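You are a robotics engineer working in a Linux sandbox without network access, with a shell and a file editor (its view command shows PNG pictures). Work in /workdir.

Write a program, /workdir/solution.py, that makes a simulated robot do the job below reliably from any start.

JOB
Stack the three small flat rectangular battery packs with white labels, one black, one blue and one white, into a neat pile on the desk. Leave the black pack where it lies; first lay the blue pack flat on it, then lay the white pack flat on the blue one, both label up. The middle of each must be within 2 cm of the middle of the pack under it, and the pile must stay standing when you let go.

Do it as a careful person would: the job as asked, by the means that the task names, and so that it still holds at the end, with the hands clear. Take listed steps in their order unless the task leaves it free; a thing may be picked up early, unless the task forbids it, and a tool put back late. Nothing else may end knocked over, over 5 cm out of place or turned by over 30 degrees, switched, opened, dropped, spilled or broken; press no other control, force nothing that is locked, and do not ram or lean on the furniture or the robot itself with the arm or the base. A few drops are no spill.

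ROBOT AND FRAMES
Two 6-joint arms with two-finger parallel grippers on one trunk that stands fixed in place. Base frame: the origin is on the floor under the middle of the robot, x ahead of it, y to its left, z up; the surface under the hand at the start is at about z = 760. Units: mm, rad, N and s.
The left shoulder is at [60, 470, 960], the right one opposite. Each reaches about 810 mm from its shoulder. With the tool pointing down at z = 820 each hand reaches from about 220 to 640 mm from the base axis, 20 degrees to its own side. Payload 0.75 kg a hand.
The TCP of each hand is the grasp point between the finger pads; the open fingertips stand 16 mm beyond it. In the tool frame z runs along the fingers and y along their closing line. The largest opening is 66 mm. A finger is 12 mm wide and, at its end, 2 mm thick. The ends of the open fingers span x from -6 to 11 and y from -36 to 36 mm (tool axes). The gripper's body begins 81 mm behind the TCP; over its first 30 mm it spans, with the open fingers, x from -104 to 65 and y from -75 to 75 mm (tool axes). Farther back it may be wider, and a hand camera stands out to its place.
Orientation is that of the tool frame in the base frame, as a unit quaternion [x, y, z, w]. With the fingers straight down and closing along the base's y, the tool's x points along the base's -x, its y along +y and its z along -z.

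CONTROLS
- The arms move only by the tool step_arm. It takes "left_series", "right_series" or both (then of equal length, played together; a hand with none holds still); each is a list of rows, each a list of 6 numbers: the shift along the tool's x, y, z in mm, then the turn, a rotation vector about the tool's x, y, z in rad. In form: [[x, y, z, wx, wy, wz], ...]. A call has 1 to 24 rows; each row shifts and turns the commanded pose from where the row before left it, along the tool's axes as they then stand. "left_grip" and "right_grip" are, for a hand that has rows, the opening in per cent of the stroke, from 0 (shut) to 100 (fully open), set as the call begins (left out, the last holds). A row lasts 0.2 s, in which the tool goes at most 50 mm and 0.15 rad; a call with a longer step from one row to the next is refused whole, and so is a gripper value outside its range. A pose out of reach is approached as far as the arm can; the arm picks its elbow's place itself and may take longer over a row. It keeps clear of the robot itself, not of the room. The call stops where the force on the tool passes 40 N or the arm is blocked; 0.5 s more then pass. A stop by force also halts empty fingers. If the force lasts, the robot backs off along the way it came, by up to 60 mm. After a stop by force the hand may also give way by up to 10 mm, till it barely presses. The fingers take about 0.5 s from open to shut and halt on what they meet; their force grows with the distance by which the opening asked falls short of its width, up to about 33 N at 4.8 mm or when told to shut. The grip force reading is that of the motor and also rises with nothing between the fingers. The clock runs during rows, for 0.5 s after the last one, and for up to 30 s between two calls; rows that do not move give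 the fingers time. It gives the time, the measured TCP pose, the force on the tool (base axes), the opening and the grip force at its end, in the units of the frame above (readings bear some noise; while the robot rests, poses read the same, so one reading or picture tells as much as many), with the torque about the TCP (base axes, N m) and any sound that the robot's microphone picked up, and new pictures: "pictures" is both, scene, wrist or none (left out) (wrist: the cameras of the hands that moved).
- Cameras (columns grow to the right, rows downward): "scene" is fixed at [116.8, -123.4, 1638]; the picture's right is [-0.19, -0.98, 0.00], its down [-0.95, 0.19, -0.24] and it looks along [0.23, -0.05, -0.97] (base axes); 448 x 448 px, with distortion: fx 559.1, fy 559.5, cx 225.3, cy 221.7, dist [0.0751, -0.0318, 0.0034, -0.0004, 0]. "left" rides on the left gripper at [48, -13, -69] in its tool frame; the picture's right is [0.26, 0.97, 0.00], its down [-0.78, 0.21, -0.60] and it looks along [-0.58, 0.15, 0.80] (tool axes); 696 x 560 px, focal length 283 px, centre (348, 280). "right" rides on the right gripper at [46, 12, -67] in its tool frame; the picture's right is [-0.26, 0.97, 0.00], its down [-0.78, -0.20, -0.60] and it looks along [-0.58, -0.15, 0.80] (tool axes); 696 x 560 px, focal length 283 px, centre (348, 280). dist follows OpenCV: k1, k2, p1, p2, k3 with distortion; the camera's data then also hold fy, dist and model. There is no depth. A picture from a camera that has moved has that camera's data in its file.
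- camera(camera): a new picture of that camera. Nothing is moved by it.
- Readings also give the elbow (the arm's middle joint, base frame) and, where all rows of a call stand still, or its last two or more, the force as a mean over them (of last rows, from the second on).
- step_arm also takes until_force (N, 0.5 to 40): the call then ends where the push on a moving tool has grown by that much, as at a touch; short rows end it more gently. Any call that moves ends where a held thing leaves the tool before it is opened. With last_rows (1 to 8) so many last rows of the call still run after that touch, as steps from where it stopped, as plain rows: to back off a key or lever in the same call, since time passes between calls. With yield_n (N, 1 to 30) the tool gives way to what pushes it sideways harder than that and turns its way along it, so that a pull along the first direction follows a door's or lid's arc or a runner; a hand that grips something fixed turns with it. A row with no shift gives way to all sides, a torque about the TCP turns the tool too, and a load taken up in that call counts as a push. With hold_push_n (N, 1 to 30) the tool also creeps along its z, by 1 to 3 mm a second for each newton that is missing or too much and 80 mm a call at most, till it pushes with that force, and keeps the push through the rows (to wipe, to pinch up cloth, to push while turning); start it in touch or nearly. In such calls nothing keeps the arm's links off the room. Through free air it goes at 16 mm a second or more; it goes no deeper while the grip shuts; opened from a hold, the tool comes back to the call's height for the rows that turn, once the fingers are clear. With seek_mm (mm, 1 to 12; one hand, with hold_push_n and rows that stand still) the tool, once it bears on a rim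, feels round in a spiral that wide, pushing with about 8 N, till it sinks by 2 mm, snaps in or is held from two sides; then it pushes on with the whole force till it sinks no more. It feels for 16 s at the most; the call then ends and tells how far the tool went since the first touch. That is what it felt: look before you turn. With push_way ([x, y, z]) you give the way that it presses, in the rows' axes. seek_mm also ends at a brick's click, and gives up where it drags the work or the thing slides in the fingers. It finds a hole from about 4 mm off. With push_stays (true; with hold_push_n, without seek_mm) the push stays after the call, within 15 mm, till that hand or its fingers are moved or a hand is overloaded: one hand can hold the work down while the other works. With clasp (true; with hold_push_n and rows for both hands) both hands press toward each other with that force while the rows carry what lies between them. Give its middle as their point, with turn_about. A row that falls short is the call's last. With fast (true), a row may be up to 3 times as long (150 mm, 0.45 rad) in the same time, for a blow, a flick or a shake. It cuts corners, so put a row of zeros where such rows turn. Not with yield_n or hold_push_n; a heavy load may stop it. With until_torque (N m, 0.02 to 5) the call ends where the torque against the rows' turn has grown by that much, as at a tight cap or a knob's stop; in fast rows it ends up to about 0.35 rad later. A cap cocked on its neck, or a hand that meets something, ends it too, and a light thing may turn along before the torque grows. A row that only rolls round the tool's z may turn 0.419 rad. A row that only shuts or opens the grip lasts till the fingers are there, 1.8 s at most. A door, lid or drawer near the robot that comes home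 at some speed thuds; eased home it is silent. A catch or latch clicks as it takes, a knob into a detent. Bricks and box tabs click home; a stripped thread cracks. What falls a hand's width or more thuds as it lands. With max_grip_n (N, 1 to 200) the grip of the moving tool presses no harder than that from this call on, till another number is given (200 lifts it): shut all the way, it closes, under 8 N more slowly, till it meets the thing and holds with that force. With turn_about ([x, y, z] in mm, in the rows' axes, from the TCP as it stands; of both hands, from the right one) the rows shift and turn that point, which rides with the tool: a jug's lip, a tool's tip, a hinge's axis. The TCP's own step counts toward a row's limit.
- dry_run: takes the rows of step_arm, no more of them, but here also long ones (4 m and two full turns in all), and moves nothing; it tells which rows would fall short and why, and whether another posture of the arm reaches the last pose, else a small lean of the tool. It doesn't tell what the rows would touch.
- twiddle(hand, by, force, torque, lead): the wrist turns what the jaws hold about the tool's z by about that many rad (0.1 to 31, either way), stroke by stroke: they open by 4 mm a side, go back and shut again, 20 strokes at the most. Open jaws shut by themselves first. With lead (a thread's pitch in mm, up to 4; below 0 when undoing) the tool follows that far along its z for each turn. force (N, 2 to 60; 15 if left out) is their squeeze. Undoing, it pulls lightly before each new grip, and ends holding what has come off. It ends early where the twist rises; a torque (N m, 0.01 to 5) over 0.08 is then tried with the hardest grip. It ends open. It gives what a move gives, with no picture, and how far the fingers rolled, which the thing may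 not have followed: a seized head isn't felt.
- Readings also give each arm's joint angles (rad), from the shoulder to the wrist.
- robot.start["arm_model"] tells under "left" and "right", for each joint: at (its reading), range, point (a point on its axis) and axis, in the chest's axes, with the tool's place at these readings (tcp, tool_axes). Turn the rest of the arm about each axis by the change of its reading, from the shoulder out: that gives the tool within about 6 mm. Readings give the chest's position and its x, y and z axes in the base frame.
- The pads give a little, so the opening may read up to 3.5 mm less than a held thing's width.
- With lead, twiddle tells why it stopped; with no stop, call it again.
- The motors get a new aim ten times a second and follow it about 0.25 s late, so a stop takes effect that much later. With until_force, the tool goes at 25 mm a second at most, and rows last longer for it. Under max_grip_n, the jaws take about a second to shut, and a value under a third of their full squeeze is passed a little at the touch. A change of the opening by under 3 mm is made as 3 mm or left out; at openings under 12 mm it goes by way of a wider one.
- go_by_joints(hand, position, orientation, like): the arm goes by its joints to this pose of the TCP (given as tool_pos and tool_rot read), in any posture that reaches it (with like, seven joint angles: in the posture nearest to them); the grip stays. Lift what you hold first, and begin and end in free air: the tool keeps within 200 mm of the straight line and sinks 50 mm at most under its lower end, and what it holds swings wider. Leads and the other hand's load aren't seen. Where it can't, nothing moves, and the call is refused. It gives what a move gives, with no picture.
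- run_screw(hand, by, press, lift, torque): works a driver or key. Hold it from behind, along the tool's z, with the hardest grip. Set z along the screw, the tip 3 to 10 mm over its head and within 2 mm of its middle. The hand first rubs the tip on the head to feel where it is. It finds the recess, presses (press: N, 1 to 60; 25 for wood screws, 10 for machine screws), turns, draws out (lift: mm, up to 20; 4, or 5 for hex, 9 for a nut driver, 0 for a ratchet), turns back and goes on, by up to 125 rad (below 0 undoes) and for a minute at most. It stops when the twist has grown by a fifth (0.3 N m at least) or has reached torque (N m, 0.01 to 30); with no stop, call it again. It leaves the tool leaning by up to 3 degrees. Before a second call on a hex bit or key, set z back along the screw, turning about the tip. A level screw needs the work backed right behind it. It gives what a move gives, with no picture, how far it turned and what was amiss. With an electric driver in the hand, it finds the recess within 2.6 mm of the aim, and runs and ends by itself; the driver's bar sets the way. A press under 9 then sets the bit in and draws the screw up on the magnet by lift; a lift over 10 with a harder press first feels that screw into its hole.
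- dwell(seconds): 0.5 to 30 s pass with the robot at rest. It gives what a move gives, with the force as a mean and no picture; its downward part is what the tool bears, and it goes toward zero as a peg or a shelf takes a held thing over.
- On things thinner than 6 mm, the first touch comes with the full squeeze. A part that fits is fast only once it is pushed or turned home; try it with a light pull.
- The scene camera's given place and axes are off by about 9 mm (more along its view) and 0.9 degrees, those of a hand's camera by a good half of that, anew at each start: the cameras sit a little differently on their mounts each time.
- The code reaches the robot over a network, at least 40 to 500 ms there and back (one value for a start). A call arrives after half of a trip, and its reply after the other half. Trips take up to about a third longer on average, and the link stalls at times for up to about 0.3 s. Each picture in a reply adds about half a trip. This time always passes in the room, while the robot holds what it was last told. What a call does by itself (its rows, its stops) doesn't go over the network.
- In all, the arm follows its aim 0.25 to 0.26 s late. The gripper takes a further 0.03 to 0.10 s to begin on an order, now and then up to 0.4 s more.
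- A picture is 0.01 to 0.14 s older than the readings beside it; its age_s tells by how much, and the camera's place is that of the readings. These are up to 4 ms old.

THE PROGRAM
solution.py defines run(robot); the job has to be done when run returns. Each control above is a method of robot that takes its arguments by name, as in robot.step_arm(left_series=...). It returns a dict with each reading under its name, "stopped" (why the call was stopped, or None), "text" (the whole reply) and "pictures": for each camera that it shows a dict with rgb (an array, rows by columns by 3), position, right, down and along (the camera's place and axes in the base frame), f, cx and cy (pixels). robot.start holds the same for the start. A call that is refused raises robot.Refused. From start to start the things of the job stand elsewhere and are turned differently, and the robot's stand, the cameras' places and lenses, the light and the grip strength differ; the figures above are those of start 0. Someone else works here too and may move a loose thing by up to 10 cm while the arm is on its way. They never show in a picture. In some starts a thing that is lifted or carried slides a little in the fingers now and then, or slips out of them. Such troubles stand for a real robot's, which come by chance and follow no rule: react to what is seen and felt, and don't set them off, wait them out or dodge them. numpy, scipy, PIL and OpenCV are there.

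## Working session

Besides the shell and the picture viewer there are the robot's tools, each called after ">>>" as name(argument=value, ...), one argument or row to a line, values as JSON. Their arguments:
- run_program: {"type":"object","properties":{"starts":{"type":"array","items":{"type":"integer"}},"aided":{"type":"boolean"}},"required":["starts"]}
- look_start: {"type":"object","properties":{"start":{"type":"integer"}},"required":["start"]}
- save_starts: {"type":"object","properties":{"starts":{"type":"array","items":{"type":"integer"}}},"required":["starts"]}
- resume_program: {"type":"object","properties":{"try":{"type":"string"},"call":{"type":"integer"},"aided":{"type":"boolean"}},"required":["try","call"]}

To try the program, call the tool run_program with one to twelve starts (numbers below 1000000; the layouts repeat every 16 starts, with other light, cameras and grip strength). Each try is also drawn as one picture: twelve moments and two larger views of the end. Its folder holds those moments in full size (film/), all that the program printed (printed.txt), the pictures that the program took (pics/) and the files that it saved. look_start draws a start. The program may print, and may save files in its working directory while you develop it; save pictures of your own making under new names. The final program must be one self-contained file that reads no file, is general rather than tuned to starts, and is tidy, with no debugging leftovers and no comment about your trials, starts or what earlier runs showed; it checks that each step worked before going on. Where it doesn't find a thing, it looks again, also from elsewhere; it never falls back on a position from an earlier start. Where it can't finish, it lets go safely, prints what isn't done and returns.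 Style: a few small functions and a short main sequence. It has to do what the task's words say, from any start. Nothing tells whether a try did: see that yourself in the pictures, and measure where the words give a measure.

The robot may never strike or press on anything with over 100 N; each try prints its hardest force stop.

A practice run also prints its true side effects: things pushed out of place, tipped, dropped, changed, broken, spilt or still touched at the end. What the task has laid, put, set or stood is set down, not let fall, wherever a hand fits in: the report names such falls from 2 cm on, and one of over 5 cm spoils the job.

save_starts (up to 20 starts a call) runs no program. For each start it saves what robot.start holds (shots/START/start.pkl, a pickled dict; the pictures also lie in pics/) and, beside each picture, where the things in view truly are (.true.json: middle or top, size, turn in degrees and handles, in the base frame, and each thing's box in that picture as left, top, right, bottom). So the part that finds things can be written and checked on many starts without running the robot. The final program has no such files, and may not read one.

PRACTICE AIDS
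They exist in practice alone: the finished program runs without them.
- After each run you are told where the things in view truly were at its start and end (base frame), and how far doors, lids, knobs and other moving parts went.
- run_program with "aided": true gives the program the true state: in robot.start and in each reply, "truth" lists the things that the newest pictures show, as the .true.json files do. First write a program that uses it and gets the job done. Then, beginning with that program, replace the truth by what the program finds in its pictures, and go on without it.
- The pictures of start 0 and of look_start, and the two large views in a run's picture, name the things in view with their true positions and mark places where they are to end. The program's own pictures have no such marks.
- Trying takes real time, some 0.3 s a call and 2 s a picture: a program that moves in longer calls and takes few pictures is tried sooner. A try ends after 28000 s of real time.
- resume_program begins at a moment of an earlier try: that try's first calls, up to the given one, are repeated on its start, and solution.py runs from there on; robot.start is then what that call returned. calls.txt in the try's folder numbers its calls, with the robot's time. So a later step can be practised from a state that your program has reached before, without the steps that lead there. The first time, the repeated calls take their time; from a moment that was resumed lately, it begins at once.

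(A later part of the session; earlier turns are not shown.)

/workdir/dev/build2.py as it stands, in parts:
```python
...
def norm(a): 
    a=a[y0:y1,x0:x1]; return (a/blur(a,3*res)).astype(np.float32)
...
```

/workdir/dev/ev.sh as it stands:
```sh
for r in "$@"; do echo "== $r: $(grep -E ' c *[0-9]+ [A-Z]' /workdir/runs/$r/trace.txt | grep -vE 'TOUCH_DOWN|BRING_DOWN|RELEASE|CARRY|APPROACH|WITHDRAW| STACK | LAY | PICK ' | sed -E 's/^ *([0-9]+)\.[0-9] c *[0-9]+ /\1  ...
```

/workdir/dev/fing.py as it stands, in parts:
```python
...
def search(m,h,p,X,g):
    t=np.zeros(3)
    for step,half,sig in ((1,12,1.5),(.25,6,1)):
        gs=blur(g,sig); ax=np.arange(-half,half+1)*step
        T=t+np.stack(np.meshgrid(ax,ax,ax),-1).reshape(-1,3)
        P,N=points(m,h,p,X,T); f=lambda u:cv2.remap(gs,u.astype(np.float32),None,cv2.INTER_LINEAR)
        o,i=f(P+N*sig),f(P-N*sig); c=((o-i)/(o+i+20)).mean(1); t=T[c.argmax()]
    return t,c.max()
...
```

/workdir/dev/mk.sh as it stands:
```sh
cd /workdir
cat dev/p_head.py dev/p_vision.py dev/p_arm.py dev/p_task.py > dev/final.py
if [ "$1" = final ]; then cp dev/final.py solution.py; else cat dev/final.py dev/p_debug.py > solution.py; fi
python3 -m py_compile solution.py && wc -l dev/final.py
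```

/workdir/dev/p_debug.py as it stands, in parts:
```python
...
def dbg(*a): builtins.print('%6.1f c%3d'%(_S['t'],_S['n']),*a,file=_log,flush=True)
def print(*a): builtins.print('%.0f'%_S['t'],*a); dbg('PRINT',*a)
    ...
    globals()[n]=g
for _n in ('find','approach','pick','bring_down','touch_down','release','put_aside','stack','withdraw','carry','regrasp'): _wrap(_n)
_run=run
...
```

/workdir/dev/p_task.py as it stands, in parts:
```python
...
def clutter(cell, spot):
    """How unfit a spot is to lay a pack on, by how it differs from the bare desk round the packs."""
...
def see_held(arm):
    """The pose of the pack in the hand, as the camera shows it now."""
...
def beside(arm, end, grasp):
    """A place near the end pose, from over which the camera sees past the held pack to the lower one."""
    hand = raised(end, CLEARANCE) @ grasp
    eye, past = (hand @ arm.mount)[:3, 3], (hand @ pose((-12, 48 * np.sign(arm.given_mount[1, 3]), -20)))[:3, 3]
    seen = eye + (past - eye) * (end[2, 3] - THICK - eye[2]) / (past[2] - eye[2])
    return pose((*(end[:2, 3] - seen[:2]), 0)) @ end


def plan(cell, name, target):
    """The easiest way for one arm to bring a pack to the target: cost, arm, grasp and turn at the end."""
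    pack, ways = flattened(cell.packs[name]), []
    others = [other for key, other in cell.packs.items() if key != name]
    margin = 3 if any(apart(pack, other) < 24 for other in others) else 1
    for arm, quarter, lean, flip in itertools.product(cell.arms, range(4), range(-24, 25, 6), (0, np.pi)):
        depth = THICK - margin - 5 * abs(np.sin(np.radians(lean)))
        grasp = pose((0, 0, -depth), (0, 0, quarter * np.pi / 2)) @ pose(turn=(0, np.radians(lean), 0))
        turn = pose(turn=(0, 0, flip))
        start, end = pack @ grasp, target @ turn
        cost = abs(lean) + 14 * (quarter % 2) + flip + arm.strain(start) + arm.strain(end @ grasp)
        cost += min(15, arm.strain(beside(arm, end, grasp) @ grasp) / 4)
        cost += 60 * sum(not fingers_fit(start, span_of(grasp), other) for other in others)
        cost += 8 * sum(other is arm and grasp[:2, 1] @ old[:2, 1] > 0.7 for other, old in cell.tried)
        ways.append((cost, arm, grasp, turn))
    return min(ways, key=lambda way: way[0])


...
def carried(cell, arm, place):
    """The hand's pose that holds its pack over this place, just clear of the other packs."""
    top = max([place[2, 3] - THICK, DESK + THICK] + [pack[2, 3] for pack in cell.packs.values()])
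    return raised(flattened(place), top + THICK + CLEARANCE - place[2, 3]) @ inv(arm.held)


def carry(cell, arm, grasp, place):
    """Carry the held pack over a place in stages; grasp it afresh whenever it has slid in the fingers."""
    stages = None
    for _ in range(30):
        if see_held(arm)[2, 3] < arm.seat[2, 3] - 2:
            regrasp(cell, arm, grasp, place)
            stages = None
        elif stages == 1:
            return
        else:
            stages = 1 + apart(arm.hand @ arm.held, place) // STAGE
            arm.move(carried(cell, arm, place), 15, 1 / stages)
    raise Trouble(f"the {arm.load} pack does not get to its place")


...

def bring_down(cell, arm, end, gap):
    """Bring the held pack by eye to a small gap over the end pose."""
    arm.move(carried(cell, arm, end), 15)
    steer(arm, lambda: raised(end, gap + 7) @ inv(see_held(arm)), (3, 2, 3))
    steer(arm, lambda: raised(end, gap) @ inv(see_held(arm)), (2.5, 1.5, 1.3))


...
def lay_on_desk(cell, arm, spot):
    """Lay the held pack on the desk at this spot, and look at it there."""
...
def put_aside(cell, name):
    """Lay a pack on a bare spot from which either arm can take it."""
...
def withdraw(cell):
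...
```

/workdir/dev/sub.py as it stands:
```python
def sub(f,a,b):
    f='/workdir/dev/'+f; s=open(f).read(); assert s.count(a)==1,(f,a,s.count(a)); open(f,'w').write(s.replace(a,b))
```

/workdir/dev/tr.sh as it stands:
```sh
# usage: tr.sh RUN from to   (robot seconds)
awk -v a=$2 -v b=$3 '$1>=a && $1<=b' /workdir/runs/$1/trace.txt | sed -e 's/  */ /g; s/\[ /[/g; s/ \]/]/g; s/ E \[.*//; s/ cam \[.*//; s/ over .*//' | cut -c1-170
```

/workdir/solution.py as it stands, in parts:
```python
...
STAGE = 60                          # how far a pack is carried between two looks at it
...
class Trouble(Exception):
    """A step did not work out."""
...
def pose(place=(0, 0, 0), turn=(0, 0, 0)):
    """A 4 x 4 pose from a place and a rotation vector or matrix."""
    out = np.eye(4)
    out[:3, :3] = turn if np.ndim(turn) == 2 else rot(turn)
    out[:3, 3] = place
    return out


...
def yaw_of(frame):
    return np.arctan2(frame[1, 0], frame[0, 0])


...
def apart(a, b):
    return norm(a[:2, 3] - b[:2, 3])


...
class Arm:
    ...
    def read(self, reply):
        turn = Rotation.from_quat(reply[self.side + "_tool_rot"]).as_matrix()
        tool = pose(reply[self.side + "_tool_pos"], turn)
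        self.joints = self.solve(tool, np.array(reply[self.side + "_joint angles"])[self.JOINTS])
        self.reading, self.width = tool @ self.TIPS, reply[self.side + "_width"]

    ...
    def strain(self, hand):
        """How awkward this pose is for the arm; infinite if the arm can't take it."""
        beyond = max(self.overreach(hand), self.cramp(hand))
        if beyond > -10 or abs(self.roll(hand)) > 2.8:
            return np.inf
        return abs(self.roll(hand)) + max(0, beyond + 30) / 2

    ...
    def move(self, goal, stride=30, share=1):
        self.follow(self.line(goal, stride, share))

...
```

```bash
cd /workdir && sh dev/tr.sh 019_start17 238 272; echo ...; sh dev/tr.sh 019_start17 338 358; echo ...;  sh dev/tr.sh 019_start17 400 424
```

```text
 239.5 c116 grip r 0 22.8 z 761.2 [0.2 0.1 -0.3]
 240.4 c117 sight r white m0.98 n1 [309.2 -133.8 770.8] yaw-117.5 tilt0.5 inhand [0.6 0.1 9.9] w 22.8 -true [3.2 4.2 0.8] 2.5
 243.4 c118 move r [308.4 -134.3 799.7] by [-0.6 0.2 38.7] err [0.4 0.8 -1.1] 0.4deg
 243.4 c118 CARRY
 244.2 c119 sight r white m0.98 n1 [309.3 -132.4 810.4] yaw-117.2 tilt0.3 inhand [0.7 0.1 9.9] w 22.8 -true [4.3 3.6 0.4] 1.8
 247.1 c120 move r [299.7 -20.8 799.7] by [-9.3 112.4 -0.8] err [4.6 -58. 0.7] 0.6deg
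 248.0 c121 sight r white m0.98 n1 [304.6 -77.7 810.4] yaw-117.5 tilt0.3 inhand [0.6 0.1 9.9] w 22.8 -true [4.6 4.3 0.4] 1.5
 250.8 c122 move r [299.7 -20.7 799.7] by [-4.6 57.8 -0.9] err [0.1 -0.1 -1.1] 0.2deg
 251.6 c123 sight r white m0.98 n1 [300.1 -19.9 807.2] yaw-118.0 tilt0.4 inhand [0.7 0.1 8.7] w 22.8 -true [4.1 4.1 1.2] 1.0
 251.6 c123 BRING_DOWN 7
 253.2 c124 move r [299.7 -20.7 800.9] by [-0.1 -0.1 2.4] err [-0.4 -0.5 -2.4] 0.5deg
 254.1 c125 sight r white m0.98 n1 [299.8 -20.5 807.4] yaw-118.0 tilt0.5 inhand [0.7 0.1 8.7] w 22.8 -true [4.8 4.5 0.4] 1.0
 256.2 c126 move r [299.7 -20.7 776.2] by [0.3 0.5 -22.6] err [-0.2 -1. -1.3] 0.2deg
 257.1 c127 sight r white m0.98 n1 [299.7 -21.1 780.7] yaw-118.0 tilt0.4 inhand [0.9 0.1 6.1] w 22.8 -true [3.7 4.9 0.7] 2.0
 258.7 c128 move r [299.7 -20.8 778.7] by [0.3 1.1 4.2] err [0.5 -0.3 1.2] 0.4deg
 259.6 c129 sight r white m0.98 n1 [300.4 -20.3 782.8] yaw-118.1 tilt0.8 inhand [1. 0.1 2.8] w 22.8 -true [4.4 4.7 0.8] 1.9
 260.5 c130 sight r white m0.98 n1 [300.2 -20.3 783.] yaw-118.1 tilt0.8 inhand [0.9 0.1 2.8] w 22.8 -true [4.2 4.7 1.] 1.9
 262.1 c131 move r [299.7 -20.9 775.] by [-0.2 0.3 -5.2] err [1.2 1.1 2.1] 0.4deg
 263.0 c132 sight r white m0.98 n1 [301.2 -19. 780.1] yaw-118.1 tilt0.4 inhand [0.9 0.1 2.8] w 22.8 -true [4.2 5. 0.1] 1.9
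 264.7 c133 move r [299.7 -20.8 775.] by [-1.2 -1. -2.2] err [-0.1 0.3 -1.5] 0.2deg
 265.5 c134 sight r white m0.98 n1 [299.9 -19.9 776.] yaw-117.9 tilt0.2 inhand [0.9 0.1 2.8] w 22.8 -true [3.9 4.1 1.] 2.1
 265.5 c134 TOUCH_DOWN 18
 271.5 c138 RELEASE
...
 338.3 c173 sight l white m0.99 n1 [293.2 -29. 774.] yaw-121.7 tilt0.4 inhand [-0.9 0.2 9.2] w 22.8 -true [-3.8 -5. 4.] -1.7
 341.1 c174 move l [293.8 -28.2 799.6] by [-0.1 0.2 34.8] err [-0. -0.1 -2.3] 0.2deg
 341.1 c174 CARRY
 341.9 c175 sight l white m0.99 n1 [293.4 -29. 806.9] yaw-121.7 tilt0.2 inhand [-0.9 0.2 9.2] w 22.8 -true [-2.6 -5. 3.9] -2.7
 345.1 c176 move l [450.8 95.7 799.6] by [156.9 124.1 1.9] err [-117.8 -93.9 1.] 55.4deg
 345.9 c177 sight l white m0.98 n1 [332.3 1.4 808.3] yaw-139.6 tilt0.4 inhand [-0.9 0.1 7.6] w 22.8 -true [-1.7 -4.6 3.3] -2.6
 348.9 c178 move l [450.9 95.7 801.2] by [117.9 93.8 0.5] err [-78.5 -62.4 0.] 37.0deg
 349.8 c179 sight l white m0.98 n1 [371.6 33.3 809.] yaw-158.2 tilt0.3 inhand [-0.9 0.1 7.6] w 22.8 -true [-0.4 -5.7 3.] -2.2
 352.8 c180 move l [450.9 95.7 801.3] by [78.5 62.3 -0.2] err [-40.6 -29.6 -2.5] 18.5deg
 353.6 c181 sight l white m0.98 n1 [409.6 66.1 803.3] yaw-176.7 tilt0.6 inhand [-0.8 0.2 4.5] w 22.8 -true [0.6 -5.9 2.3] -2.7
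 353.6 c181 REGRASP
 353.6 c181 BRING_DOWN 7
...
 400.6 c211 move l [450.1 95.9 800.2] by [156.1 126.4 -0.6] err [-118.2 -95.3 1.2] 14.5deg
 401.5 c212 sight l white m0.99 n1 [331.8 1.1 810.2] yaw179.4 tilt0.8 inhand [0.1 0.1 8.6] w 22.8 -true [-1.2 -6.9 4.2] -2.6
 404.1 c213 move l [450.1 95.9 800.2] by [118.3 95.1 -1.3] err [-79.2 -63.1 2.1] 9.7deg
 404.9 c214 sight l white m0.99 n1 [370.9 33.3 811.1] yaw174.5 tilt0.8 inhand [0. 0.1 8.6] w 22.8 -true [-0.1 -6.7 3.1] -2.5
 407.6 c215 move l [450.1 95.9 800.2] by [79.3 62.9 -2.3] err [-37.6 -31.1 1.1] 4.7deg
 408.4 c216 sight l white m0.98 n1 [412.6 65. 807.9] yaw169.5 tilt0.5 inhand [0. 0.1 6.8] w 22.8 -true [0.6 -7. 2.9] -2.5
 408.4 c216 REGRASP
 408.4 c216 BRING_DOWN 7
 413.3 c217 move l [293.3 -29.6 802.1] by [-119.2 -94.4 0.9] err [1.2 0.5 -0.6] 0.2deg
 414.2 c218 sight l white m0.99 n1 [294.5 -29.1 808.3] yaw169.4 tilt0.2 inhand [0. 0.1 6.8] w 22.8 -true [-1.5 -8.1 4.3] -2.6
 416.2 c219 move l [293.3 -29.5 781.5] by [-1.2 -0.2 -20.] err [0.9 -0.9 2.2] 0.4deg
 417.0 c220 sight l white m0.99 n1 [294.1 -30.1 790.2] yaw169.4 tilt0.4 inhand [0. 0.1 6.8] w 22.8 -true [-1.9 -8.1 4.2] -2.6
 418.0 c221 sight l white m0.99 n1 [294. -30. 790.] yaw169.4 tilt0.4 inhand [0. 0.1 6.8] w 22.8 -true [-2. -9. 5.] -2.6
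 419.8 c222 move l [293.3 -29.5 774.5] by [-0.6 0.6 -8.7] err [0.4 -1.1 0.3] 0.4deg
 420.7 c223 sight l white m0.98 n1 [293.5 -30.2 778.3] yaw169.5 tilt0.4 inhand [-0. 0.1 3.8] w 22.8 -true [-1.5 -8.2 4.3] -2.5
 422.2 c224 move l [293.3 -29.6 777.5] by [-0.2 0.9 3.] err [-0.8 1.5 -1.9] 0.5deg
 423.1 c225 sight l white m0.98 n1 [292.6 -28.1 780.] yaw169.4 tilt0.5 inhand [-0. 0.1 3.8] w 22.8 -true [-1.4 -8.1 4.] -2.6
 423.1 c225 TOUCH_DOWN 18
```

```bash
cd /workdir && cat > dev/slidestat.py <<'E'
import re,sys,glob,numpy as np
rows=[]
for f in sorted(sum([glob.glob('/workdir/runs/%s*/trace.txt'%a) for a in sys.argv[1:]],[])):
    held=None; R=[]
    for l in open(f):
        if re.search(r'grip . 0 ',l): held='new'; t0=float(l.split()[0]); cum=0
        elif ' grip ' in l: held=None
        m=re.search(r'sight (.) (\w+) m\S+ n\d+ \[(.*?)\].*tilt(\S+) inhand \[(.*?)\] w (\S+)',l)
        if m:
            v=np.array(m.group(5).split(),float); P=np.array(m.group(3).split(),float); t=float(l.split()[0])
            if held is not None and v[2]>-3 and float(m.group(6))<60 and abs(v[0])<15 and abs(v[1])<8:
                if not isinstance(held,str):
                    d=np.linalg.norm(P-held[1]); cum+=d
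                    R.append((t-held[2],d,np.linalg.norm(v-held[0]),t-t0,cum,P[2]))
                held=(v,P,t)
    R=np.array(R)
    if len(R):
        s=R[:,2]>0.9
        print(f.split('/')[-2],'time %.0f dist %.0f slides %d'%(R[:,0].sum(),R[:,1].sum(),s.sum()),' '.join('(%.1f @%.0fs %.0fmm z%.0f)'%tuple(r[2:]) for r in R[s]))
        if s.any(): rows.append(R)
R=np.vstack(rows); s=R[:,2]>0.9
for a,b in ((0,1),(1,6),(6,15),(15,30),(30,50),(50,90),(90,999)):
    k=(R[:,1]>=a)&(R[:,1]<b); print('dist %d-%d: n %d time %.0f dist %.0f slides %d'%(a,b,k.sum(),R[k,0].sum(),R[k,1].sum(),s[k].sum()))
E
python3 dev/slidestat.py 010 011 016 018 019
```

```text
010_start0 time 191 dist 1788 slides 5 (2.3 @22s 162mm z796) (3.3 @14s 82mm z803) (3.0 @10s 81mm z802) (2.4 @15s 186mm z805) (2.5 @15s 186mm z804)
010_start1 time 87 dist 732 slides 1 (2.5 @18s 180mm z810)
010_start2 time 199 dist 1503 slides 5 (3.3 @9s 84mm z792) (0.9 @17s 196mm z797) (3.3 @13s 135mm z792) (2.6 @20s 155mm z781) (2.8 @9s 79mm z807)
010_start5 time 94 dist 737 slides 0 
011_start14 time 50 dist 432 slides 0 
011_start6 time 115 dist 1038 slides 0 
011_start8 time 133 dist 998 slides 0 
011_start9 time 94 dist 829 slides 3 (2.7 @9s 82mm z800) (2.6 @4s 31mm z801) (2.5 @16s 178mm z802)
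016_start10 time 150 dist 1369 slides 4 (2.9 @25s 149mm z794) (1.5 @31s 270mm z797) (3.3 @14s 138mm z805) (2.6 @18s 196mm z807)
016_start11 time 97 dist 885 slides 1 (4.8 @18s 176mm z790)
016_start7 time 147 dist 1206 slides 4 (1.0 @8s 77mm z797) (3.0 @10s 81mm z791) (2.3 @13s 138mm z797) (2.8 @9s 87mm z808)
016_start8 time 76 dist 649 slides 0 
018_start10 time 94 dist 702 slides 2 (3.5 @14s 144mm z808) (1.8 @10s 93mm z807)
018_start12 time 99 dist 721 slides 0 
018_start13 time 83 dist 745 slides 0 
018_start15 time 72 dist 583 slides 0 
018_start3 time 72 dist 662 slides 0 
018_start4 time 112 dist 745 slides 0 
019_start16 time 78 dist 429 slides 0 
019_start17 time 145 dist 1423 slides 7 (1.2 @12s 153mm z807) (2.6 @18s 180mm z781) (3.3 @20s 182mm z783) (1.6 @8s 82mm z808) (3.1 @16s 183mm z803) (1.8 @15s 187mm z808) (3.0 @27s 368mm z778)
019_start18 time 111 dist 1020 slides 0 
019_start19 time 71 dist 663 slides 0 
019_start20 time 93 dist 747 slides 0 
019_start21 time 92 dist 734 slides 0 
019_start22 time 117 dist 759 slides 3 (1.8 @9s 82mm z798) (2.4 @13s 135mm z799) (1.8 @24s 182mm z776)
019_start23 time 63 dist 553 slides 0 
019_start24 time 70 dist 654 slides 0 
019_start25 time 73 dist 761 slides 1 (3.3 @17s 179mm z800)
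019_start26 time 65 dist 620 slides 0 
019_start27 time 53 dist 540 slides 0 
dist 0-1: n 53 time 62 dist 21 slides 0
dist 1-6: n 61 time 164 dist 242 slides 2
dist 6-15: n 60 time 166 dist 509 slides 2
dist 15-30: n 46 time 158 dist 1046 slides 2
dist 30-50: n 104 time 451 dist 4467 slides 11
dist 50-90: n 81 time 341 dist 4379 slides 18
dist 90-999: n 9 time 51 dist 1292 slides 1
```

```bash
cd /workdir && python3 - <<'E'
exec(open('/workdir/dev/sub.py').read())
s=open('/workdir/dev/p_task.py').read()
a=s.index('def carry('); b=s.index('def bring_down(')
s=s[:a]+'''def resting_spot(cell, arm, place):
    """The nearest bare spot on the held pack's way from its source to this place."""
    here = arm.hand @ arm.held
    spots = [pose((*xy, arm.source[2, 3]), (0, 0, yaw_of(here)))
             for xy in np.linspace(arm.source[:2, 3], place[:2, 3], 40)]
    return min(spots, key=lambda spot: (spot is not spots[0]) * clutter(cell, spot) + apart(spot, here) / 3)


def carry(cell, arm, grasp, place):
    """Carry the held pack over a place in stages; lay it down and grasp it afresh if it has slid."""
    name, stages = arm.load, None
    for _ in range(30):
        here = arm.hand @ see_held(arm)
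        if stages == 1:
            return
        spot = resting_spot(cell, arm, place) if arm.held[2, 3] < arm.seat[2, 3] - 2 else place
        if apart(here, spot) < apart(here, place) - 10:
            lay_on_desk(cell, arm, spot)
            pick(cell, arm, name, grasp)
        else:
            stages = 1 + apart(here, place) // STAGE
            arm.move(carried(cell, arm, place), 15, 1 / stages)
    raise Trouble(f"the {name} pack does not get to its place")


'''+s[b:]
open('/workdir/dev/p_task.py','w').write(s)
sub('p_task.py','range(-24, 25, 6)','range(-30, 31, 6)')
sub('p_task.py','''        cost = abs(lean) + 14 * (quarter % 2) + flip + arm.strain(start) + arm.strain(end @ grasp)
        cost += min(15, arm.strain(beside(arm, end, grasp) @ grasp) / 4)
''','''        cost = abs(lean) + 30 * (abs(lean) > 24) + 14 * (quarter % 2) + flip
        cost += arm.strain(start) + arm.strain(end @ grasp) + min(15, arm.strain(beside(arm, end, grasp) @ grasp) / 4)
''')
sub('p_debug.py',"'carry','regrasp')","'carry','resting_spot')")
E
cat > dev/exp5.py <<'E'

ATTEMPTS=6
_approach,_pick,_stack,_plan2=approach,pick,stack,plan
_F={'done':set()}
def once(k):
    if k in _F['done']: return False
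    _F['done'].add(k); dbg('FAULT',k); return True
def shifted(P,d,deg):
    return pose(P[:3,3]+[d[0],d[1],0],(0,0,yaw_of(P)+np.radians(deg)))
def approach(cell,arm,name,grasp):
    if name=='blue' and cell.laid==1 and once('upper moved before approach'): cell.packs[name]=shifted(cell.packs[name],(-60,80),25)
    if name=='blue' and cell.laid==2 and once('pile moved before approach'): cell.packs[name]=shifted(cell.packs[name],(70,-70),-20)
    _approach(cell,arm,name,grasp)
    if name=='white' and once('upper moved after approach'): cell.packs[name]=shifted(cell.packs[name],(-50,-70),30)
def pick(cell,arm,name,grasp):
    _pick(cell,arm,name,grasp)
    if name=='blue' and once('lower moved'): cell.packs['black']=shifted(cell.packs['black'],(-40,80),20)
def stack(cell,upper,lower):
    _stack(cell,upper,lower)
    if upper=='blue' and _F['k']%2 and once('blue off'): withdraw(cell); put_aside(cell,'blue'); withdraw(cell)
_run2=run
def run(robot):
    _F['k']=int(abs(robot.start['left_tool_pos'][0])*10); _F['k']=1
    _run2(robot)
E
sh dev/mk.sh; cat dev/exp5.py >> solution.py
```

```text
766 dev/final.py
```

>>> run_program(
  starts=[32,42,43],
  aided=true,
)

```text
start 32: the program ran to its end; ended at 969 s after 533 calls; force stops 0; side effects: none; picture: runs/020_start32/film.png
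truly, at the start (base frame, mm): blue cell pack middle [354.0, -5.0, 765.0], turned -70.0 degrees; black cell pack middle [370.0, -114.0, 765.0], turned 30.0 degrees; white cell pack middle [453.0, -217.0, 765.0], turned -120.0 degrees; soldering iron middle [655.0, -280.0, 798.0], turned 90.0 degrees; soldering iron cord middle [621.0, -218.0, 766.0]; cleaning cloth middle [608.0, -452.0, 761.0], its own corners [[526.0, -373.0, 761.0], [529.0, -530.0, 761.0], [686.0, -530.0, 761.0], [683.0, -372.0, 761.0]], 100% lying open; black precision screwdriver middle [647.0, 163.0, 769.0], turned 161.0 degrees; green thumbstick board middle [640.0, -95.0, 772.0], turned -85.0 degrees; silicone heat mat middle [638.0, -88.0, 761.0], turned -88.0 degrees; soldering iron stand middle [672.0, -280.0, 782.0], turned -90.0 degrees; foam swab middle [662.0, 25.0, 763.0], turned -8.0 degrees; used thumb cap middle [720.0, -425.0, 770.0], turned -90.0 degrees; used thumb cap middle [730.0, -380.0, 770.0], turned -90.0 degrees; grey-faced rumble motor middle [689.0, 218.0, 772.0], turned -86.0 degrees
truly, at the end (base frame, mm): blue cell pack middle [366.0, -113.0, 775.0], turned 30.0 degrees; black cell pack middle [370.0, -114.0, 765.0], turned 30.0 degrees; white cell pack middle [364.0, -114.0, 785.0], turned 30.0 degrees; cleaning cloth middle [608.0, -452.0, 761.0], its own corners [[526.0, -373.0, 761.0], [529.0, -530.0, 761.0], [686.0, -530.0, 761.0], [683.0, -372.0, 761.0]], 100% lying open; soldering iron middle [655.0, -280.0, 798.0], turned 90.0 degrees
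truly, parts that move: soldering temperature dial turns from 0 (shut) to 250 (open) degrees: 130 at the start, 130 to 130 on the way, 130 at the end; right trigger turns from 0 (shut) to 18 (open) degrees: -0 at the start, -0 to -0 on the way, -0 at the end; soldering station switch slides from 0 (shut) to 10 (open) mm: 0 at the start, 0 to 0 on the way, 0 at the end; outer thumbstick turns from 0 (shut) to 22 (open) degrees: 0 at the start, 0 to 0 on the way, 0 at the end
123 Trying again, since the black pack is not where it was expected.
337 Trying again, since the blue pack does not lie squarely on the black one.
638 Trying again, since the blue pack no longer lies on the pile.
819 Trying again, since the white pack is not where it was expected.
969 The pile stands: black, blue, white.

start 42: the program ran to its end; ended at 1114 s after 478 calls; force stops 0; side effects: none; picture: runs/020_start42/film.png
truly, at the start (base frame, mm): blue cell pack middle [361.0, 224.0, 765.0], turned -70.0 degrees; black cell pack middle [433.0, 154.0, 765.0], turned 149.0 degrees; white cell pack middle [259.0, -59.0, 765.0], turned -120.0 degrees; black precision screwdriver middle [547.0, 313.0, 769.0], turned 161.0 degrees; soldering iron middle [555.0, -130.0, 798.0], turned 90.0 degrees; soldering iron cord middle [521.0, -68.0, 766.0]; grey-faced rumble motor middle [589.0, 368.0, 772.0], turned -86.0 degrees; green thumbstick board middle [540.0, 55.0, 772.0], turned -85.0 degrees; silicone heat mat middle [538.0, 62.0, 761.0], turned -88.0 degrees; foam swab middle [563.0, 175.0, 763.0], turned -8.0 degrees; pouch battery middle [597.0, 395.0, 773.0], turned -62.0 degrees; work mat middle [603.0, 397.0, 761.0], turned -90.0 degrees; silver-faced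 rumble motor middle [611.0, 418.0, 772.0], turned -94.0 degrees; right trigger middle [663.0, 323.0, 800.0], turned to -0.0 degrees (shut 0.0, open 18.0); opened game controller middle [641.0, 379.0, 792.0], turned -107.0 degrees; soldering iron stand middle [572.0, -130.0, 782.0], turned -90.0 degrees
truly, at the end (base frame, mm): blue cell pack middle [435.0, 158.0, 775.0], turned 148.0 degrees; black cell pack middle [433.0, 154.0, 765.0], turned 149.0 degrees; white cell pack middle [435.0, 158.0, 785.0], turned -32.0 degrees; cleaning cloth middle [508.0, -302.0, 761.0], its own corners [[426.0, -223.0, 761.0], [429.0, -380.0, 761.0], [586.0, -380.0, 761.0], [583.0, -222.0, 761.0]], 100% lying open; black precision screwdriver middle [547.0, 313.0, 769.0], turned 161.0 degrees; grey-faced rumble motor middle [589.0, 368.0, 772.0], turned -86.0 degrees; pouch battery middle [597.0, 395.0, 773.0], turned -62.0 degrees; work mat middle [603.0, 397.0, 761.0], turned -90.0 degrees; opened game controller middle [641.0, 379.0, 792.0], turned -107.0 degrees; white direction pad middle [630.0, -335.0, 764.0], turned -70.0 degrees; used thumb cap middle [620.0, -275.0, 770.0], turned -90.0 degrees; soldering iron middle [555.0, -130.0, 798.0], turned 90.0 degrees; outer thumbstick middle [648.0, 344.0, 771.0], turned to 0.0 degrees (shut 0.0, open 22.0); foam swab middle [563.0, 175.0, 763.0], turned -8.0 degrees; measuring jug middle [575.0, -560.0, 672.0], turned -90.0 degrees
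truly, parts that move: right trigger turns from 0 (shut) to 18 (open) degrees: -0 at the start, -0 to -0 on the way, -0 at the end; inner thumbstick turns from 0 (shut) to 22 (open) degrees: 0 at the start, 0 to 0 on the way, 0 at the end; soldering temperature dial turns from 0 (shut) to 250 (open) degrees: 130 at the start, 130 to 130 on the way, 130 at the end; soldering station switch slides from 0 (shut) to 10 (open) mm: 0 at the start, 0 to 0 on the way, 0 at the end; right bumper button slides from 0 (shut) to 1 (open) mm: -0 at the start, -0 to -0 on the way, -0 at the end; outer thumbstick turns from 0 (shut) to 22 (open) degrees: 0 at the start, 0 to 0 on the way, 0 at the end
105 Trying again, since the blue pack is not where it was expected.
223 Trying again, since the black pack is not where it was expected.
655 Trying again, since the blue pack no longer lies on the pile.
933 Trying again, since the white pack is not where it was expected.
1114 The pile stands: black, blue, white.

start 43: the program ran to its end; ended at 975 s after 439 calls; force stops 0; side effects: none; picture: runs/020_start43/film.png
truly, at the start (base frame, mm): blue cell pack middle [267.0, 174.0, 765.0], turned -70.0 degrees; black cell pack middle [338.0, 97.0, 765.0], turned -134.0 degrees; white cell pack middle [334.0, -127.0, 765.0], turned -120.0 degrees; black precision screwdriver middle [597.0, 263.0, 769.0], turned 161.0 degrees; foam swab middle [612.0, 125.0, 763.0], turned -8.0 degrees; grey-faced rumble motor middle [639.0, 318.0, 772.0], turned -86.0 degrees; red battery lead middle [664.0, 312.0, 794.0]; green thumbstick board middle [590.0, 5.0, 772.0], turned -85.0 degrees; soldering iron cord middle [571.0, -118.0, 766.0]; silicone heat mat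 middle [588.0, 12.0, 761.0], turned -88.0 degrees; soldering iron middle [605.0, -180.0, 798.0], turned 90.0 degrees; pouch battery middle [647.0, 345.0, 773.0], turned -62.0 degrees; work mat middle [653.0, 347.0, 761.0], turned -90.0 degrees; right trigger middle [713.0, 273.0, 800.0], turned to -0.0 degrees (shut 0.0, open 18.0); silver-faced rumble motor middle [661.0, 369.0, 772.0], turned -94.0 degrees; opened game controller middle [691.0, 329.0, 792.0], turned -107.0 degrees
truly, at the end (base frame, mm): blue cell pack middle [339.0, 97.0, 775.0], turned -134.0 degrees; black cell pack middle [338.0, 97.0, 765.0], turned -134.0 degrees; white cell pack middle [340.0, 97.0, 785.0], turned -134.0 degrees; cleaning cloth middle [558.0, -352.0, 761.0], its own corners [[476.0, -273.0, 761.0], [479.0, -430.0, 761.0], [636.0, -429.0, 761.0], [633.0, -272.0, 761.0]], 100% lying open; black precision screwdriver middle [597.0, 263.0, 769.0], turned 161.0 degrees; soldering iron middle [605.0, -180.0, 798.0], turned 90.0 degrees; work mat middle [653.0, 347.0, 761.0], turned -90.0 degrees
truly, parts that move: right trigger turns from 0 (shut) to 18 (open) degrees: -0 at the start, -0 to -0 on the way, -0 at the end; soldering temperature dial turns from 0 (shut) to 250 (open) degrees: 130 at the start, 130 to 130 on the way, 130 at the end; soldering station switch slides from 0 (shut) to 10 (open) mm: 0 at the start, 0 to 0 on the way, 0 at the end; inner thumbstick turns from 0 (shut) to 22 (open) degrees: 0 at the start, 0 to 0 on the way, 0 at the end; outer thumbstick turns from 0 (shut) to 22 (open) degrees: 0 at the start, 0 to 0 on the way, 0 at the end
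138 Trying again, since the black pack is not where it was expected.
538 Trying again, since the blue pack no longer lies on the pile.
795 Trying again, since the white pack is not where it was expected.
974 The pile stands: black, blue, white.
```

```bash
cd /workdir && sh dev/ev.sh 020_start32 | cut -c1-1500; sh dev/tr.sh 020_start32 285 340
```

```text
== 020_start32: 0 FIND blue|32 FIND black|59 PLAN blue cost 2.6 right yaw 0 lean -0 flip False|75 FAULT upper moved before approach|108 FAULT lower moved|122 PRINT the black pack is not where it was expected.|161 FIND blue|175 PUT_ASIDE blue|186 PLAN blue cost 33.2 right yaw 90 lean -18 flip False|244 FIND black|259 PLAN blue cost 34.0 right yaw 90 lean -18 flip False|337 PRINT the blue pack does not lie squarely on the black one.|348 FIND blue|362 PUT_ASIDE blue|371 PLAN blue cost 5.8 right yaw 0 lean -0 flip False|405 RESTING_SPOT|432 FIND black|447 PLAN blue cost 6.9 right yaw 0 lean -6 flip False|518 OK-blue|518 FAULT blue off|527 PUT_ASIDE blue|527 PLAN blue cost 2.0 right yaw 0 lean -0 flip False|527 FAULT pile moved before approach|598 FIND white|615 FIND blue|638 PRINT the blue pack no longer lies on the pile.|649 FIND blue|663 FIND black|676 PLAN blue cost 2.5 right yaw 0 lean -0 flip False|750 OK-blue|750 FIND white|766 FIND blue|779 PLAN white cost 3.1 right yaw 0 lean -0 flip False|816 FAULT upper moved after approach|819 PRINT the white pack is not where it was expected.|833 FIND white|846 FIND blue|859 PLAN white cost 3.9 right yaw 180 lean -0 flip False|953 OK-white|968 PRINT The pile stands: black, blue, white.|
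 289.2 c147 sight r blue m0.95 n4 [436.1 15.9 774.3] yaw-67.4 tilt1.9 inhand [5.1 9.1 -134.5] w 65.9 -true [-7.9 18.9 4.3] 0.6
 292.3 c148 move r [417.6 8.2 828.7] by [19.8 16.6 -72.7] err [0.9 0.6 -0.4] 0.3deg
 293.1 c149 sight r blue m0.97 n1 [438.6 13.7 774.7] yaw-67.6 tilt1.9 inhand [0.4 -3.2 -57.5] w 65.9 -true [-5.4 16.7 4.7] 0.4
 295.0 c150 move r [431.1 8.8 796.] by [10.8 -0.8 -33.1] err [0.2 1.7 -0.6] 0.3deg
 295.8 c151 sight r blue m0.98 n1 [440.4 11.5 775.5] yaw-67.8 tilt0.2 inhand [1.9 -2.7 -21.7] w 65.9 -true [-3.6 14.5 5.5] 0.2
 295.8 c151 PICK blue
 297.5 c152 grip r 74 65.9 z 795.6 [0.3 0.2 0.1]
 298.3 c153 sight r blue m0.98 n1 [440.3 11.3 775.4] yaw-67.7 tilt0.1 inhand [1.3 -2.9 -21.7] w 65.9 -true [-3.7 14.3 5.4] 0.3
 300.2 c154 move r [436.5 9.7 780.3] by [4.8 -1. -15.3] err [-1.6 -0.9 -0.9] 0.1deg
 301.0 c155 sight r blue m0.98 n1 [440.5 11.4 775.3] yaw-67.7 tilt0.1 inhand [4.2 0.1 -5.8] w 65.9 -true [-3.5 14.4 5.3] 0.3
 301.9 c156 sight r blue m0.98 n1 [440.4 11.4 775.3] yaw-67.7 tilt0.1 inhand [4. 0.1 -5.7] w 65.9 -true [-3.6 14.4 5.3] 0.3
 303.6 c157 move r [440.4 11.4 767.8] by [5.1 2.2 -11.6] err [-0.9 0.5 1.] 0.3deg
 304.4 c158 sight r blue m0.98 n1 [440.4 11.3 775.5] yaw-67.8 tilt0.1 inhand [2.4 -0.8 6.2] w 65.9 -true [-3.6 14.3 5.5] 0.2
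 306.3 c159 grip r 0 52.8 z 768.8 [1.4 -0.5 -0.2]
 307.1 c160 sight r blue m0.98 n1 [441.7 11.6 775.6] yaw-68.0 tilt0.4 inhand [2.6 -0.1 6.4] w 52.8 -true [-3.3 14.6 5.6] 0.0
 309.4 c161 move r [439.9 11.2 790.9] by [-1.3 -0.3 22.3] err [2.8 1.8 3.7] 0.5deg
 309.4 c161 CARRY
 310.1 c162 sight r blue m0.98 n1 [443.1 13.2 801.9] yaw-67.9 tilt0.5 inhand [2.6 -0.1 6.4] w 52.8 -true [-2.9 14.2 5.9] 0.1
 315.4 c163 move r [407.2 -75.4 790.9] by [-35.6 -88.5 -4.] err [18.1 43.3 3.3] 47.8deg
 316.2 c164 sight r blue m0.98 n1 [425.5 -31.7 801.4] yaw-20.4 tilt0.2 inhand [2.5 -0.1 6.4] w 52.8 -true [-0.5 12.3 6.4] -1.4
 321.5 c165 move r [407.1 -75.4 791.] by [-18.3 -43.3 -3.5] err [-0.8 -1.6 -4.9] 1.1deg
 322.3 c166 sight r blue m0.97 n1 [406.3 -76.5 792.9] yaw28.1 tilt0.9 inhand [2.5 -0.1 6.3] w 52.8 -true [-0.7 10.5 1.9] -2.9
 323.1 c167 sight r black m0.90 n1 [367.8 -102.1 771.6] yaw27.7 tilt2.5 inhand [-7.7 45.8 -12.9] w 52.8 -true [-2.2 11.9 1.6] -2.3
 323.1 c167 BRING_DOWN 4
 325.4 c168 move r [369.7 -103.9 791.] by [-36.7 -26.8 5.] err [1.8 1. 3.4] 0.5deg
 326.2 c169 sight r blue m0.98 n1 [371.2 -102.6 801.4] yaw27.7 tilt0.4 inhand [2.5 -0.1 6.4] w 52.8 -true [-0.8 9.4 2.4] -2.3
 327.9 c170 move r [369.7 -103.9 786.] by [-1.7 -1. -8.6] err [0.2 0.8 1.8] 0.5deg
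 328.6 c171 sight r blue m0.98 n1 [369.7 -102.8 794.4] yaw27.7 tilt0.5 inhand [2.5 -0.1 6.4] w 52.8 -true [-0.3 10.2 1.4] -2.3
 329.5 c172 sight r blue m0.98 n1 [369.5 -102.9 794.2] yaw27.6 tilt0.4 inhand [2.5 -0.1 6.4] w 52.8 -true [-0.5 10.1 1.2] -2.4
 331.1 c173 move r [369.7 -103.9 779.] by [0.1 -0.7 -8.4] err [1.1 0.9 -0.] 0.4deg
 331.9 c174 sight r blue m0.98 n1 [370.6 -102.2 785.9] yaw27.1 tilt0.2 inhand [2.5 -0.1 6.4] w 52.8 -true [-0.4 9.8 1.9] -2.9
 331.9 c174 RELEASE
 333.8 c175 grip r 73 65.9 z 779.1 [-0.2 0.3 0.1]
 336.6 c176 move r [370.5 -102.3 814.2] by [0. 0. 35.] err [0.9 -1.4 -1.5] 0.4deg
 337.3 c177 sight r blue m0.97 n1 [368. -98.3 782.2] yaw27.3 tilt2.2 inhand [-3.5 1. -31.3] w 65.9 -true [-0. 9.7 2.2] -2.7
 337.3 c177 PRINT Trying again, since the blue pack does not lie squarely on the black one.
 337.3 c177 WITHDRAW
 339.7 c178 move r [371.7 -103.5 905.] by [0. 0. 92.] err [0.1 -1.2 -0.3] 0.4deg
```

```bash
cd /workdir && cat > dev/rel.py <<'E'
import re,sys,glob,numpy as np
out=[]
for f in sorted(sum([glob.glob('/workdir/runs/%s*/trace.txt'%a) for a in sys.argv[1:]],[])):
    last=None; rel=False; T={}
    for l in open(f):
        m=re.search(r'PLAN.*(left|right) yaw (\S+) lean (\S+)',l)
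        if m: pl=m.group(2)+'/'+m.group(3)
        if 'BRING_DOWN' in l: gap=l.split()[-1]
        if ' RELEASE' in l: rel=True
        m=re.search(r'sight (.) (\w+) m\S+ n\d+ \[(.*?)\] yaw(\S+).*inhand \[(.*?)\].*-true \[(.*?)\]',l)
        if m:
            P=np.array(m.group(3).split(),float)-np.array(m.group(6).split(),float); a=np.radians(float(m.group(4))); n=m.group(2)
            R=np.array([[np.cos(a),np.sin(a),0],[-np.sin(a),np.cos(a),0],[0,0,1]])
            if rel and gap=='4' and last is not None and P[2]>775:
                lo=T.get({'blue':'black','white':'blue'}[n])
                out.append((np.hypot(*(P-last)[:2]),f.split('/')[-2],l.split()[0],n,pl,'moved',np.round(R@(P-last)).tolist(),'aim',np.round(R@(last-lo)).tolist()[:2],'final',np.round(R@(P-lo)).tolist()[:2],'depth',ih))
            rel=False; last=P; T[n]=P; ih=m.group(5).split()[2]
out.sort(key=lambda o:-o[0]); print(len(out),np.round(np.percentile([o[0] for o in out],(50,75,90,100)),1))
for o in out[:9]: print(*o[1:])
F=np.array([o[10] for o in out]); print('final abs along/lateral pct',np.percentile(abs(F),(50,90,100),axis=0).tolist(),'drop',np.percentile([o[6][2] for o in out],(0,10,50,90,100)))
E
python3 dev/rel.py 016 018 019 020
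```

```text
54 [1.  1.4 2.8 5. ]
020_start32 337.3 blue 90/-18 moved [-1.0, 5.0, -4.0] aim [2.0, 1.0] final [1.0, 6.0] depth 6.4
020_start42 830.2 blue 180/-0 moved [-0.0, -5.0, -5.0] aim [1.0, 1.0] final [1.0, -4.0] depth 9.6
019_start16 339.0 white 0/-0 moved [-1.0, -3.0, -3.0] aim [-0.0, -1.0] final [-1.0, -4.0] depth 10.
020_start32 750.7 blue 0/-0 moved [-2.0, 2.0, -3.0] aim [-1.0, 0.0] final [-3.0, 3.0] depth 7.4
019_start27 132.6 blue 0/-0 moved [-2.0, -2.0, -5.0] aim [1.0, -0.0] final [-1.0, -2.0] depth 9.6
019_start25 133.6 blue 0/-24 moved [-0.0, 3.0, -6.0] aim [1.0, -3.0] final [1.0, 0.0] depth 6.2
020_start32 518.1 blue 0/-6 moved [-1.0, 3.0, -4.0] aim [-1.0, 1.0] final [-2.0, 3.0] depth 7.3
018_start10 167.3 blue 180/-0 moved [-2.0, -1.0, -5.0] aim [-1.0, 0.0] final [-3.0, -1.0] depth 10.4
018_start13 133.2 blue 0/-0 moved [-0.0, 2.0, -4.0] aim [0.0, -1.0] final [-0.0, 1.0] depth 9.9
final abs along/lateral pct [[1.0, 1.0], [2.0, 2.700000000000003], [3.0, 6.0]] drop [-6. -5. -4. -3. -2.]
```

```bash
cd /workdir && sh dev/mk.sh && python3 - <<'E'
s=open('/workdir/solution.py').read()
a='abs(lean) + 30 * (abs(lean) > 24)'
assert s.count(a)==1
open('/workdir/solution.py','w').write(s.replace(a,'abs(lean) - 28 * (abs(lean) > 24)'))
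E
```

```text
766 dev/final.py
```

>>> run_program(
  starts=[34,40,38],
  aided=true,
)

```text
start 34: the program ran to its end; ended at 431 s after 198 calls; force stops 0; side effects: none; picture: runs/021_start34/film.png
truly, at the start (base frame, mm): blue cell pack middle [362.0, 149.0, 765.0], turned -70.0 degrees; black cell pack middle [492.0, -56.0, 765.0], turned -76.0 degrees; white cell pack middle [369.0, 22.0, 765.0], turned -120.0 degrees; soldering iron middle [605.0, -230.0, 798.0], turned 90.0 degrees; soldering iron cord middle [571.0, -168.0, 766.0]; green thumbstick board middle [590.0, -45.0, 772.0], turned -85.0 degrees; silicone heat mat middle [588.0, -38.0, 761.0], turned -88.0 degrees; soldering iron stand middle [622.0, -230.0, 782.0], turned -90.0 degrees; black precision screwdriver middle [597.0, 213.0, 769.0], turned 161.0 degrees; soldering temperature dial middle [683.0, -100.0, 780.0], turned to 130.0 degrees (shut 0.0, open 250.0); soldering station switch middle [715.0, -115.0, 833.0], slid to 0.0 (shut 0.0, open 10.0); cleaning cloth middle [558.0, -402.0, 761.0], its own corners [[476.0, -323.0, 761.0], [479.0, -480.0, 761.0], [636.0, -480.0, 761.0], [633.0, -322.0, 761.0]], 100% lying open; grey-faced rumble motor middle [639.0, 268.0, 772.0], turned -86.0 degrees; red battery lead middle [664.0, 262.0, 794.0]; foam swab middle [612.0, 75.0, 763.0], turned -8.0 degrees; used thumb cap middle [680.0, -330.0, 770.0], turned -90.0 degrees
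truly, at the end (base frame, mm): blue cell pack middle [491.0, -56.0, 775.0], turned -77.0 degrees; black cell pack middle [492.0, -56.0, 765.0], turned -76.0 degrees; white cell pack middle [491.0, -52.0, 785.0], turned -76.0 degrees; cleaning cloth middle [558.0, -402.0, 761.0], its own corners [[476.0, -323.0, 761.0], [479.0, -480.0, 761.0], [636.0, -480.0, 761.0], [633.0, -322.0, 761.0]], 100% lying open; screw dish middle [565.0, 535.0, 772.0], turned -90.0 degrees; soldering iron middle [605.0, -230.0, 798.0], turned 90.0 degrees; black precision screwdriver middle [597.0, 213.0, 769.0], turned 161.0 degrees; pouch battery middle [647.0, 295.0, 773.0], turned -62.0 degrees; grey-faced rumble motor middle [639.0, 268.0, 772.0], turned -86.0 degrees; soldering iron cord middle [571.0, -168.0, 766.0]; used thumb cap middle [670.0, -375.0, 770.0], turned -90.0 degrees; silver-faced rumble motor middle [661.0, 318.0, 772.0], turned -94.0 degrees
truly, parts that move: soldering temperature dial turns from 0 (shut) to 250 (open) degrees: 130 at the start, 130 to 130 on the way, 130 at the end; soldering station switch slides from 0 (shut) to 10 (open) mm: 0 at the start, 0 to 0 on the way, 0 at the end; right trigger turns from 0 (shut) to 18 (open) degrees: -0 at the start, -0 to -0 on the way, -0 at the end; outer thumbstick turns from 0 (shut) to 22 (open) degrees: 0 at the start, 0 to 0 on the way, 0 at the end
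430 The pile stands: black, blue, white.

start 40: the program ran to its end; ended at 282 s after 148 calls; force stops 0; side effects: none; picture: runs/021_start40/film.png
truly, at the start (base frame, mm): blue cell pack middle [356.0, 151.0, 765.0], turned -70.0 degrees; black cell pack middle [227.0, 63.0, 765.0], turned -29.0 degrees; white cell pack middle [421.0, -89.0, 765.0], turned -120.0 degrees; black precision screwdriver middle [547.0, 213.0, 769.0], turned 161.0 degrees; green thumbstick board middle [540.0, -45.0, 772.0], turned -85.0 degrees; silicone heat mat middle [538.0, -38.0, 761.0], turned -88.0 degrees; soldering iron cord middle [521.0, -168.0, 766.0]; grey-faced rumble motor middle [589.0, 268.0, 772.0], turned -86.0 degrees; red battery lead middle [614.0, 262.0, 794.0]; soldering iron middle [555.0, -230.0, 798.0], turned 90.0 degrees; foam swab middle [562.0, 75.0, 763.0], turned -8.0 degrees; pouch battery middle [597.0, 295.0, 773.0], turned -62.0 degrees; work mat middle [603.0, 297.0, 761.0], turned -90.0 degrees; silver-faced rumble motor middle [611.0, 318.0, 772.0], turned -94.0 degrees; opened game controller middle [641.0, 279.0, 792.0], turned -107.0 degrees; right trigger middle [663.0, 223.0, 800.0], turned to -0.0 degrees (shut 0.0, open 18.0)
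truly, at the end (base frame, mm): blue cell pack middle [225.0, 62.0, 775.0], turned -29.0 degrees; black cell pack middle [227.0, 63.0, 765.0], turned -29.0 degrees; white cell pack middle [224.0, 60.0, 785.0], turned -29.0 degrees; cleaning cloth middle [508.0, -402.0, 761.0], its own corners [[426.0, -323.0, 761.0], [429.0, -480.0, 761.0], [586.0, -480.0, 761.0], [583.0, -322.0, 761.0]], 100% lying open; soldering iron middle [555.0, -230.0, 798.0], turned 90.0 degrees; pouch battery middle [597.0, 295.0, 773.0], turned -62.0 degrees; used thumb cap middle [620.0, -375.0, 770.0], turned -90.0 degrees; grey-faced rumble motor middle [589.0, 268.0, 772.0], turned -86.0 degrees; soldering iron cord middle [521.0, -168.0, 766.0]; black precision screwdriver middle [547.0, 213.0, 769.0], turned 161.0 degrees; silver-faced rumble motor middle [611.0, 318.0, 772.0], turned -94.0 degrees; soldering iron stand middle [572.0, -230.0, 782.0], turned -90.0 degrees; work mat middle [603.0, 297.0, 761.0], turned -90.0 degrees; red battery lead middle [614.0, 262.0, 794.0]; white direction pad middle [630.0, -435.0, 764.0], turned -70.0 degrees; used thumb cap middle [630.0, -330.0, 770.0], turned -90.0 degrees
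truly, parts that move: right trigger turns from 0 (shut) to 18 (open) degrees: -0 at the start, -0 to -0 on the way, -0 at the end; soldering temperature dial turns from 0 (shut) to 250 (open) degrees: 130 at the start, 130 to 130 on the way, 130 at the end; soldering station switch slides from 0 (shut) to 10 (open) mm: 0 at the start, 0 to 0 on the way, 0 at the end; inner thumbstick turns from 0 (shut) to 22 (open) degrees: 0 at the start, 0 to 0 on the way, 0 at the end; right bumper button slides from 0 (shut) to 1 (open) mm: -0 at the start, -0 to -0 on the way, -0 at the end
282 The pile stands: black, blue, white.

start 38: the program ran to its end; ended at 316 s after 151 calls; force stops 0; side effects: none; picture: runs/021_start38/film.png
truly, at the start (base frame, mm): blue cell pack middle [473.0, 119.0, 765.0], turned -70.0 degrees; black cell pack middle [463.0, 23.0, 765.0], turned 153.0 degrees; white cell pack middle [509.0, -158.0, 765.0], turned -120.0 degrees; soldering iron cord middle [621.0, -168.0, 766.0]; soldering iron middle [655.0, -230.0, 798.0], turned 90.0 degrees; black precision screwdriver middle [647.0, 213.0, 769.0], turned 161.0 degrees; green thumbstick board middle [640.0, -45.0, 772.0], turned -85.0 degrees; silicone heat mat middle [638.0, -38.0, 761.0], turned -88.0 degrees; soldering iron stand middle [672.0, -230.0, 782.0], turned -90.0 degrees; foam swab middle [662.0, 75.0, 763.0], turned -8.0 degrees; grey-faced rumble motor middle [689.0, 268.0, 772.0], turned -86.0 degrees; red battery lead middle [714.0, 262.0, 794.0]; pouch battery middle [697.0, 295.0, 773.0], turned -62.0 degrees; cleaning cloth middle [608.0, -402.0, 761.0], its own corners [[526.0, -323.0, 761.0], [529.0, -480.0, 761.0], [686.0, -480.0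, 761.0], [683.0, -322.0, 761.0]], 100% lying open; soldering temperature dial middle [733.0, -100.0, 780.0], turned to 130.0 degrees (shut 0.0, open 250.0); soldering station switch middle [765.0, -115.0, 833.0], slid to 0.0 (shut 0.0, open 10.0)
truly, at the end (base frame, mm): blue cell pack middle [463.0, 20.0, 775.0], turned -25.0 degrees; black cell pack middle [463.0, 23.0, 765.0], turned 154.0 degrees; white cell pack middle [463.0, 19.0, 785.0], turned -25.0 degrees; cleaning cloth middle [608.0, -402.0, 761.0], its own corners [[526.0, -323.0, 761.0], [529.0, -480.0, 761.0], [686.0, -480.0, 761.0], [683.0, -322.0, 761.0]], 100% lying open; soldering iron middle [655.0, -230.0, 798.0], turned 90.0 degrees
truly, parts that move: soldering temperature dial turns from 0 (shut) to 250 (open) degrees: 130 at the start, 130 to 130 on the way, 130 at the end; soldering station switch slides from 0 (shut) to 10 (open) mm: 0 at the start, 0 to 0 on the way, 0 at the end; right trigger turns from 0 (shut) to 18 (open) degrees: -0 at the start, -0 to -0 on the way, -0 at the end; right bumper button slides from 0 (shut) to 1 (open) mm: -0 at the start, -0 to -0 on the way, -0 at the end; outer thumbstick turns from 0 (shut) to 22 (open) degrees: 0 at the start, 0 to 0 on the way, 0 at the end
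316 The pile stands: black, blue, white.
```

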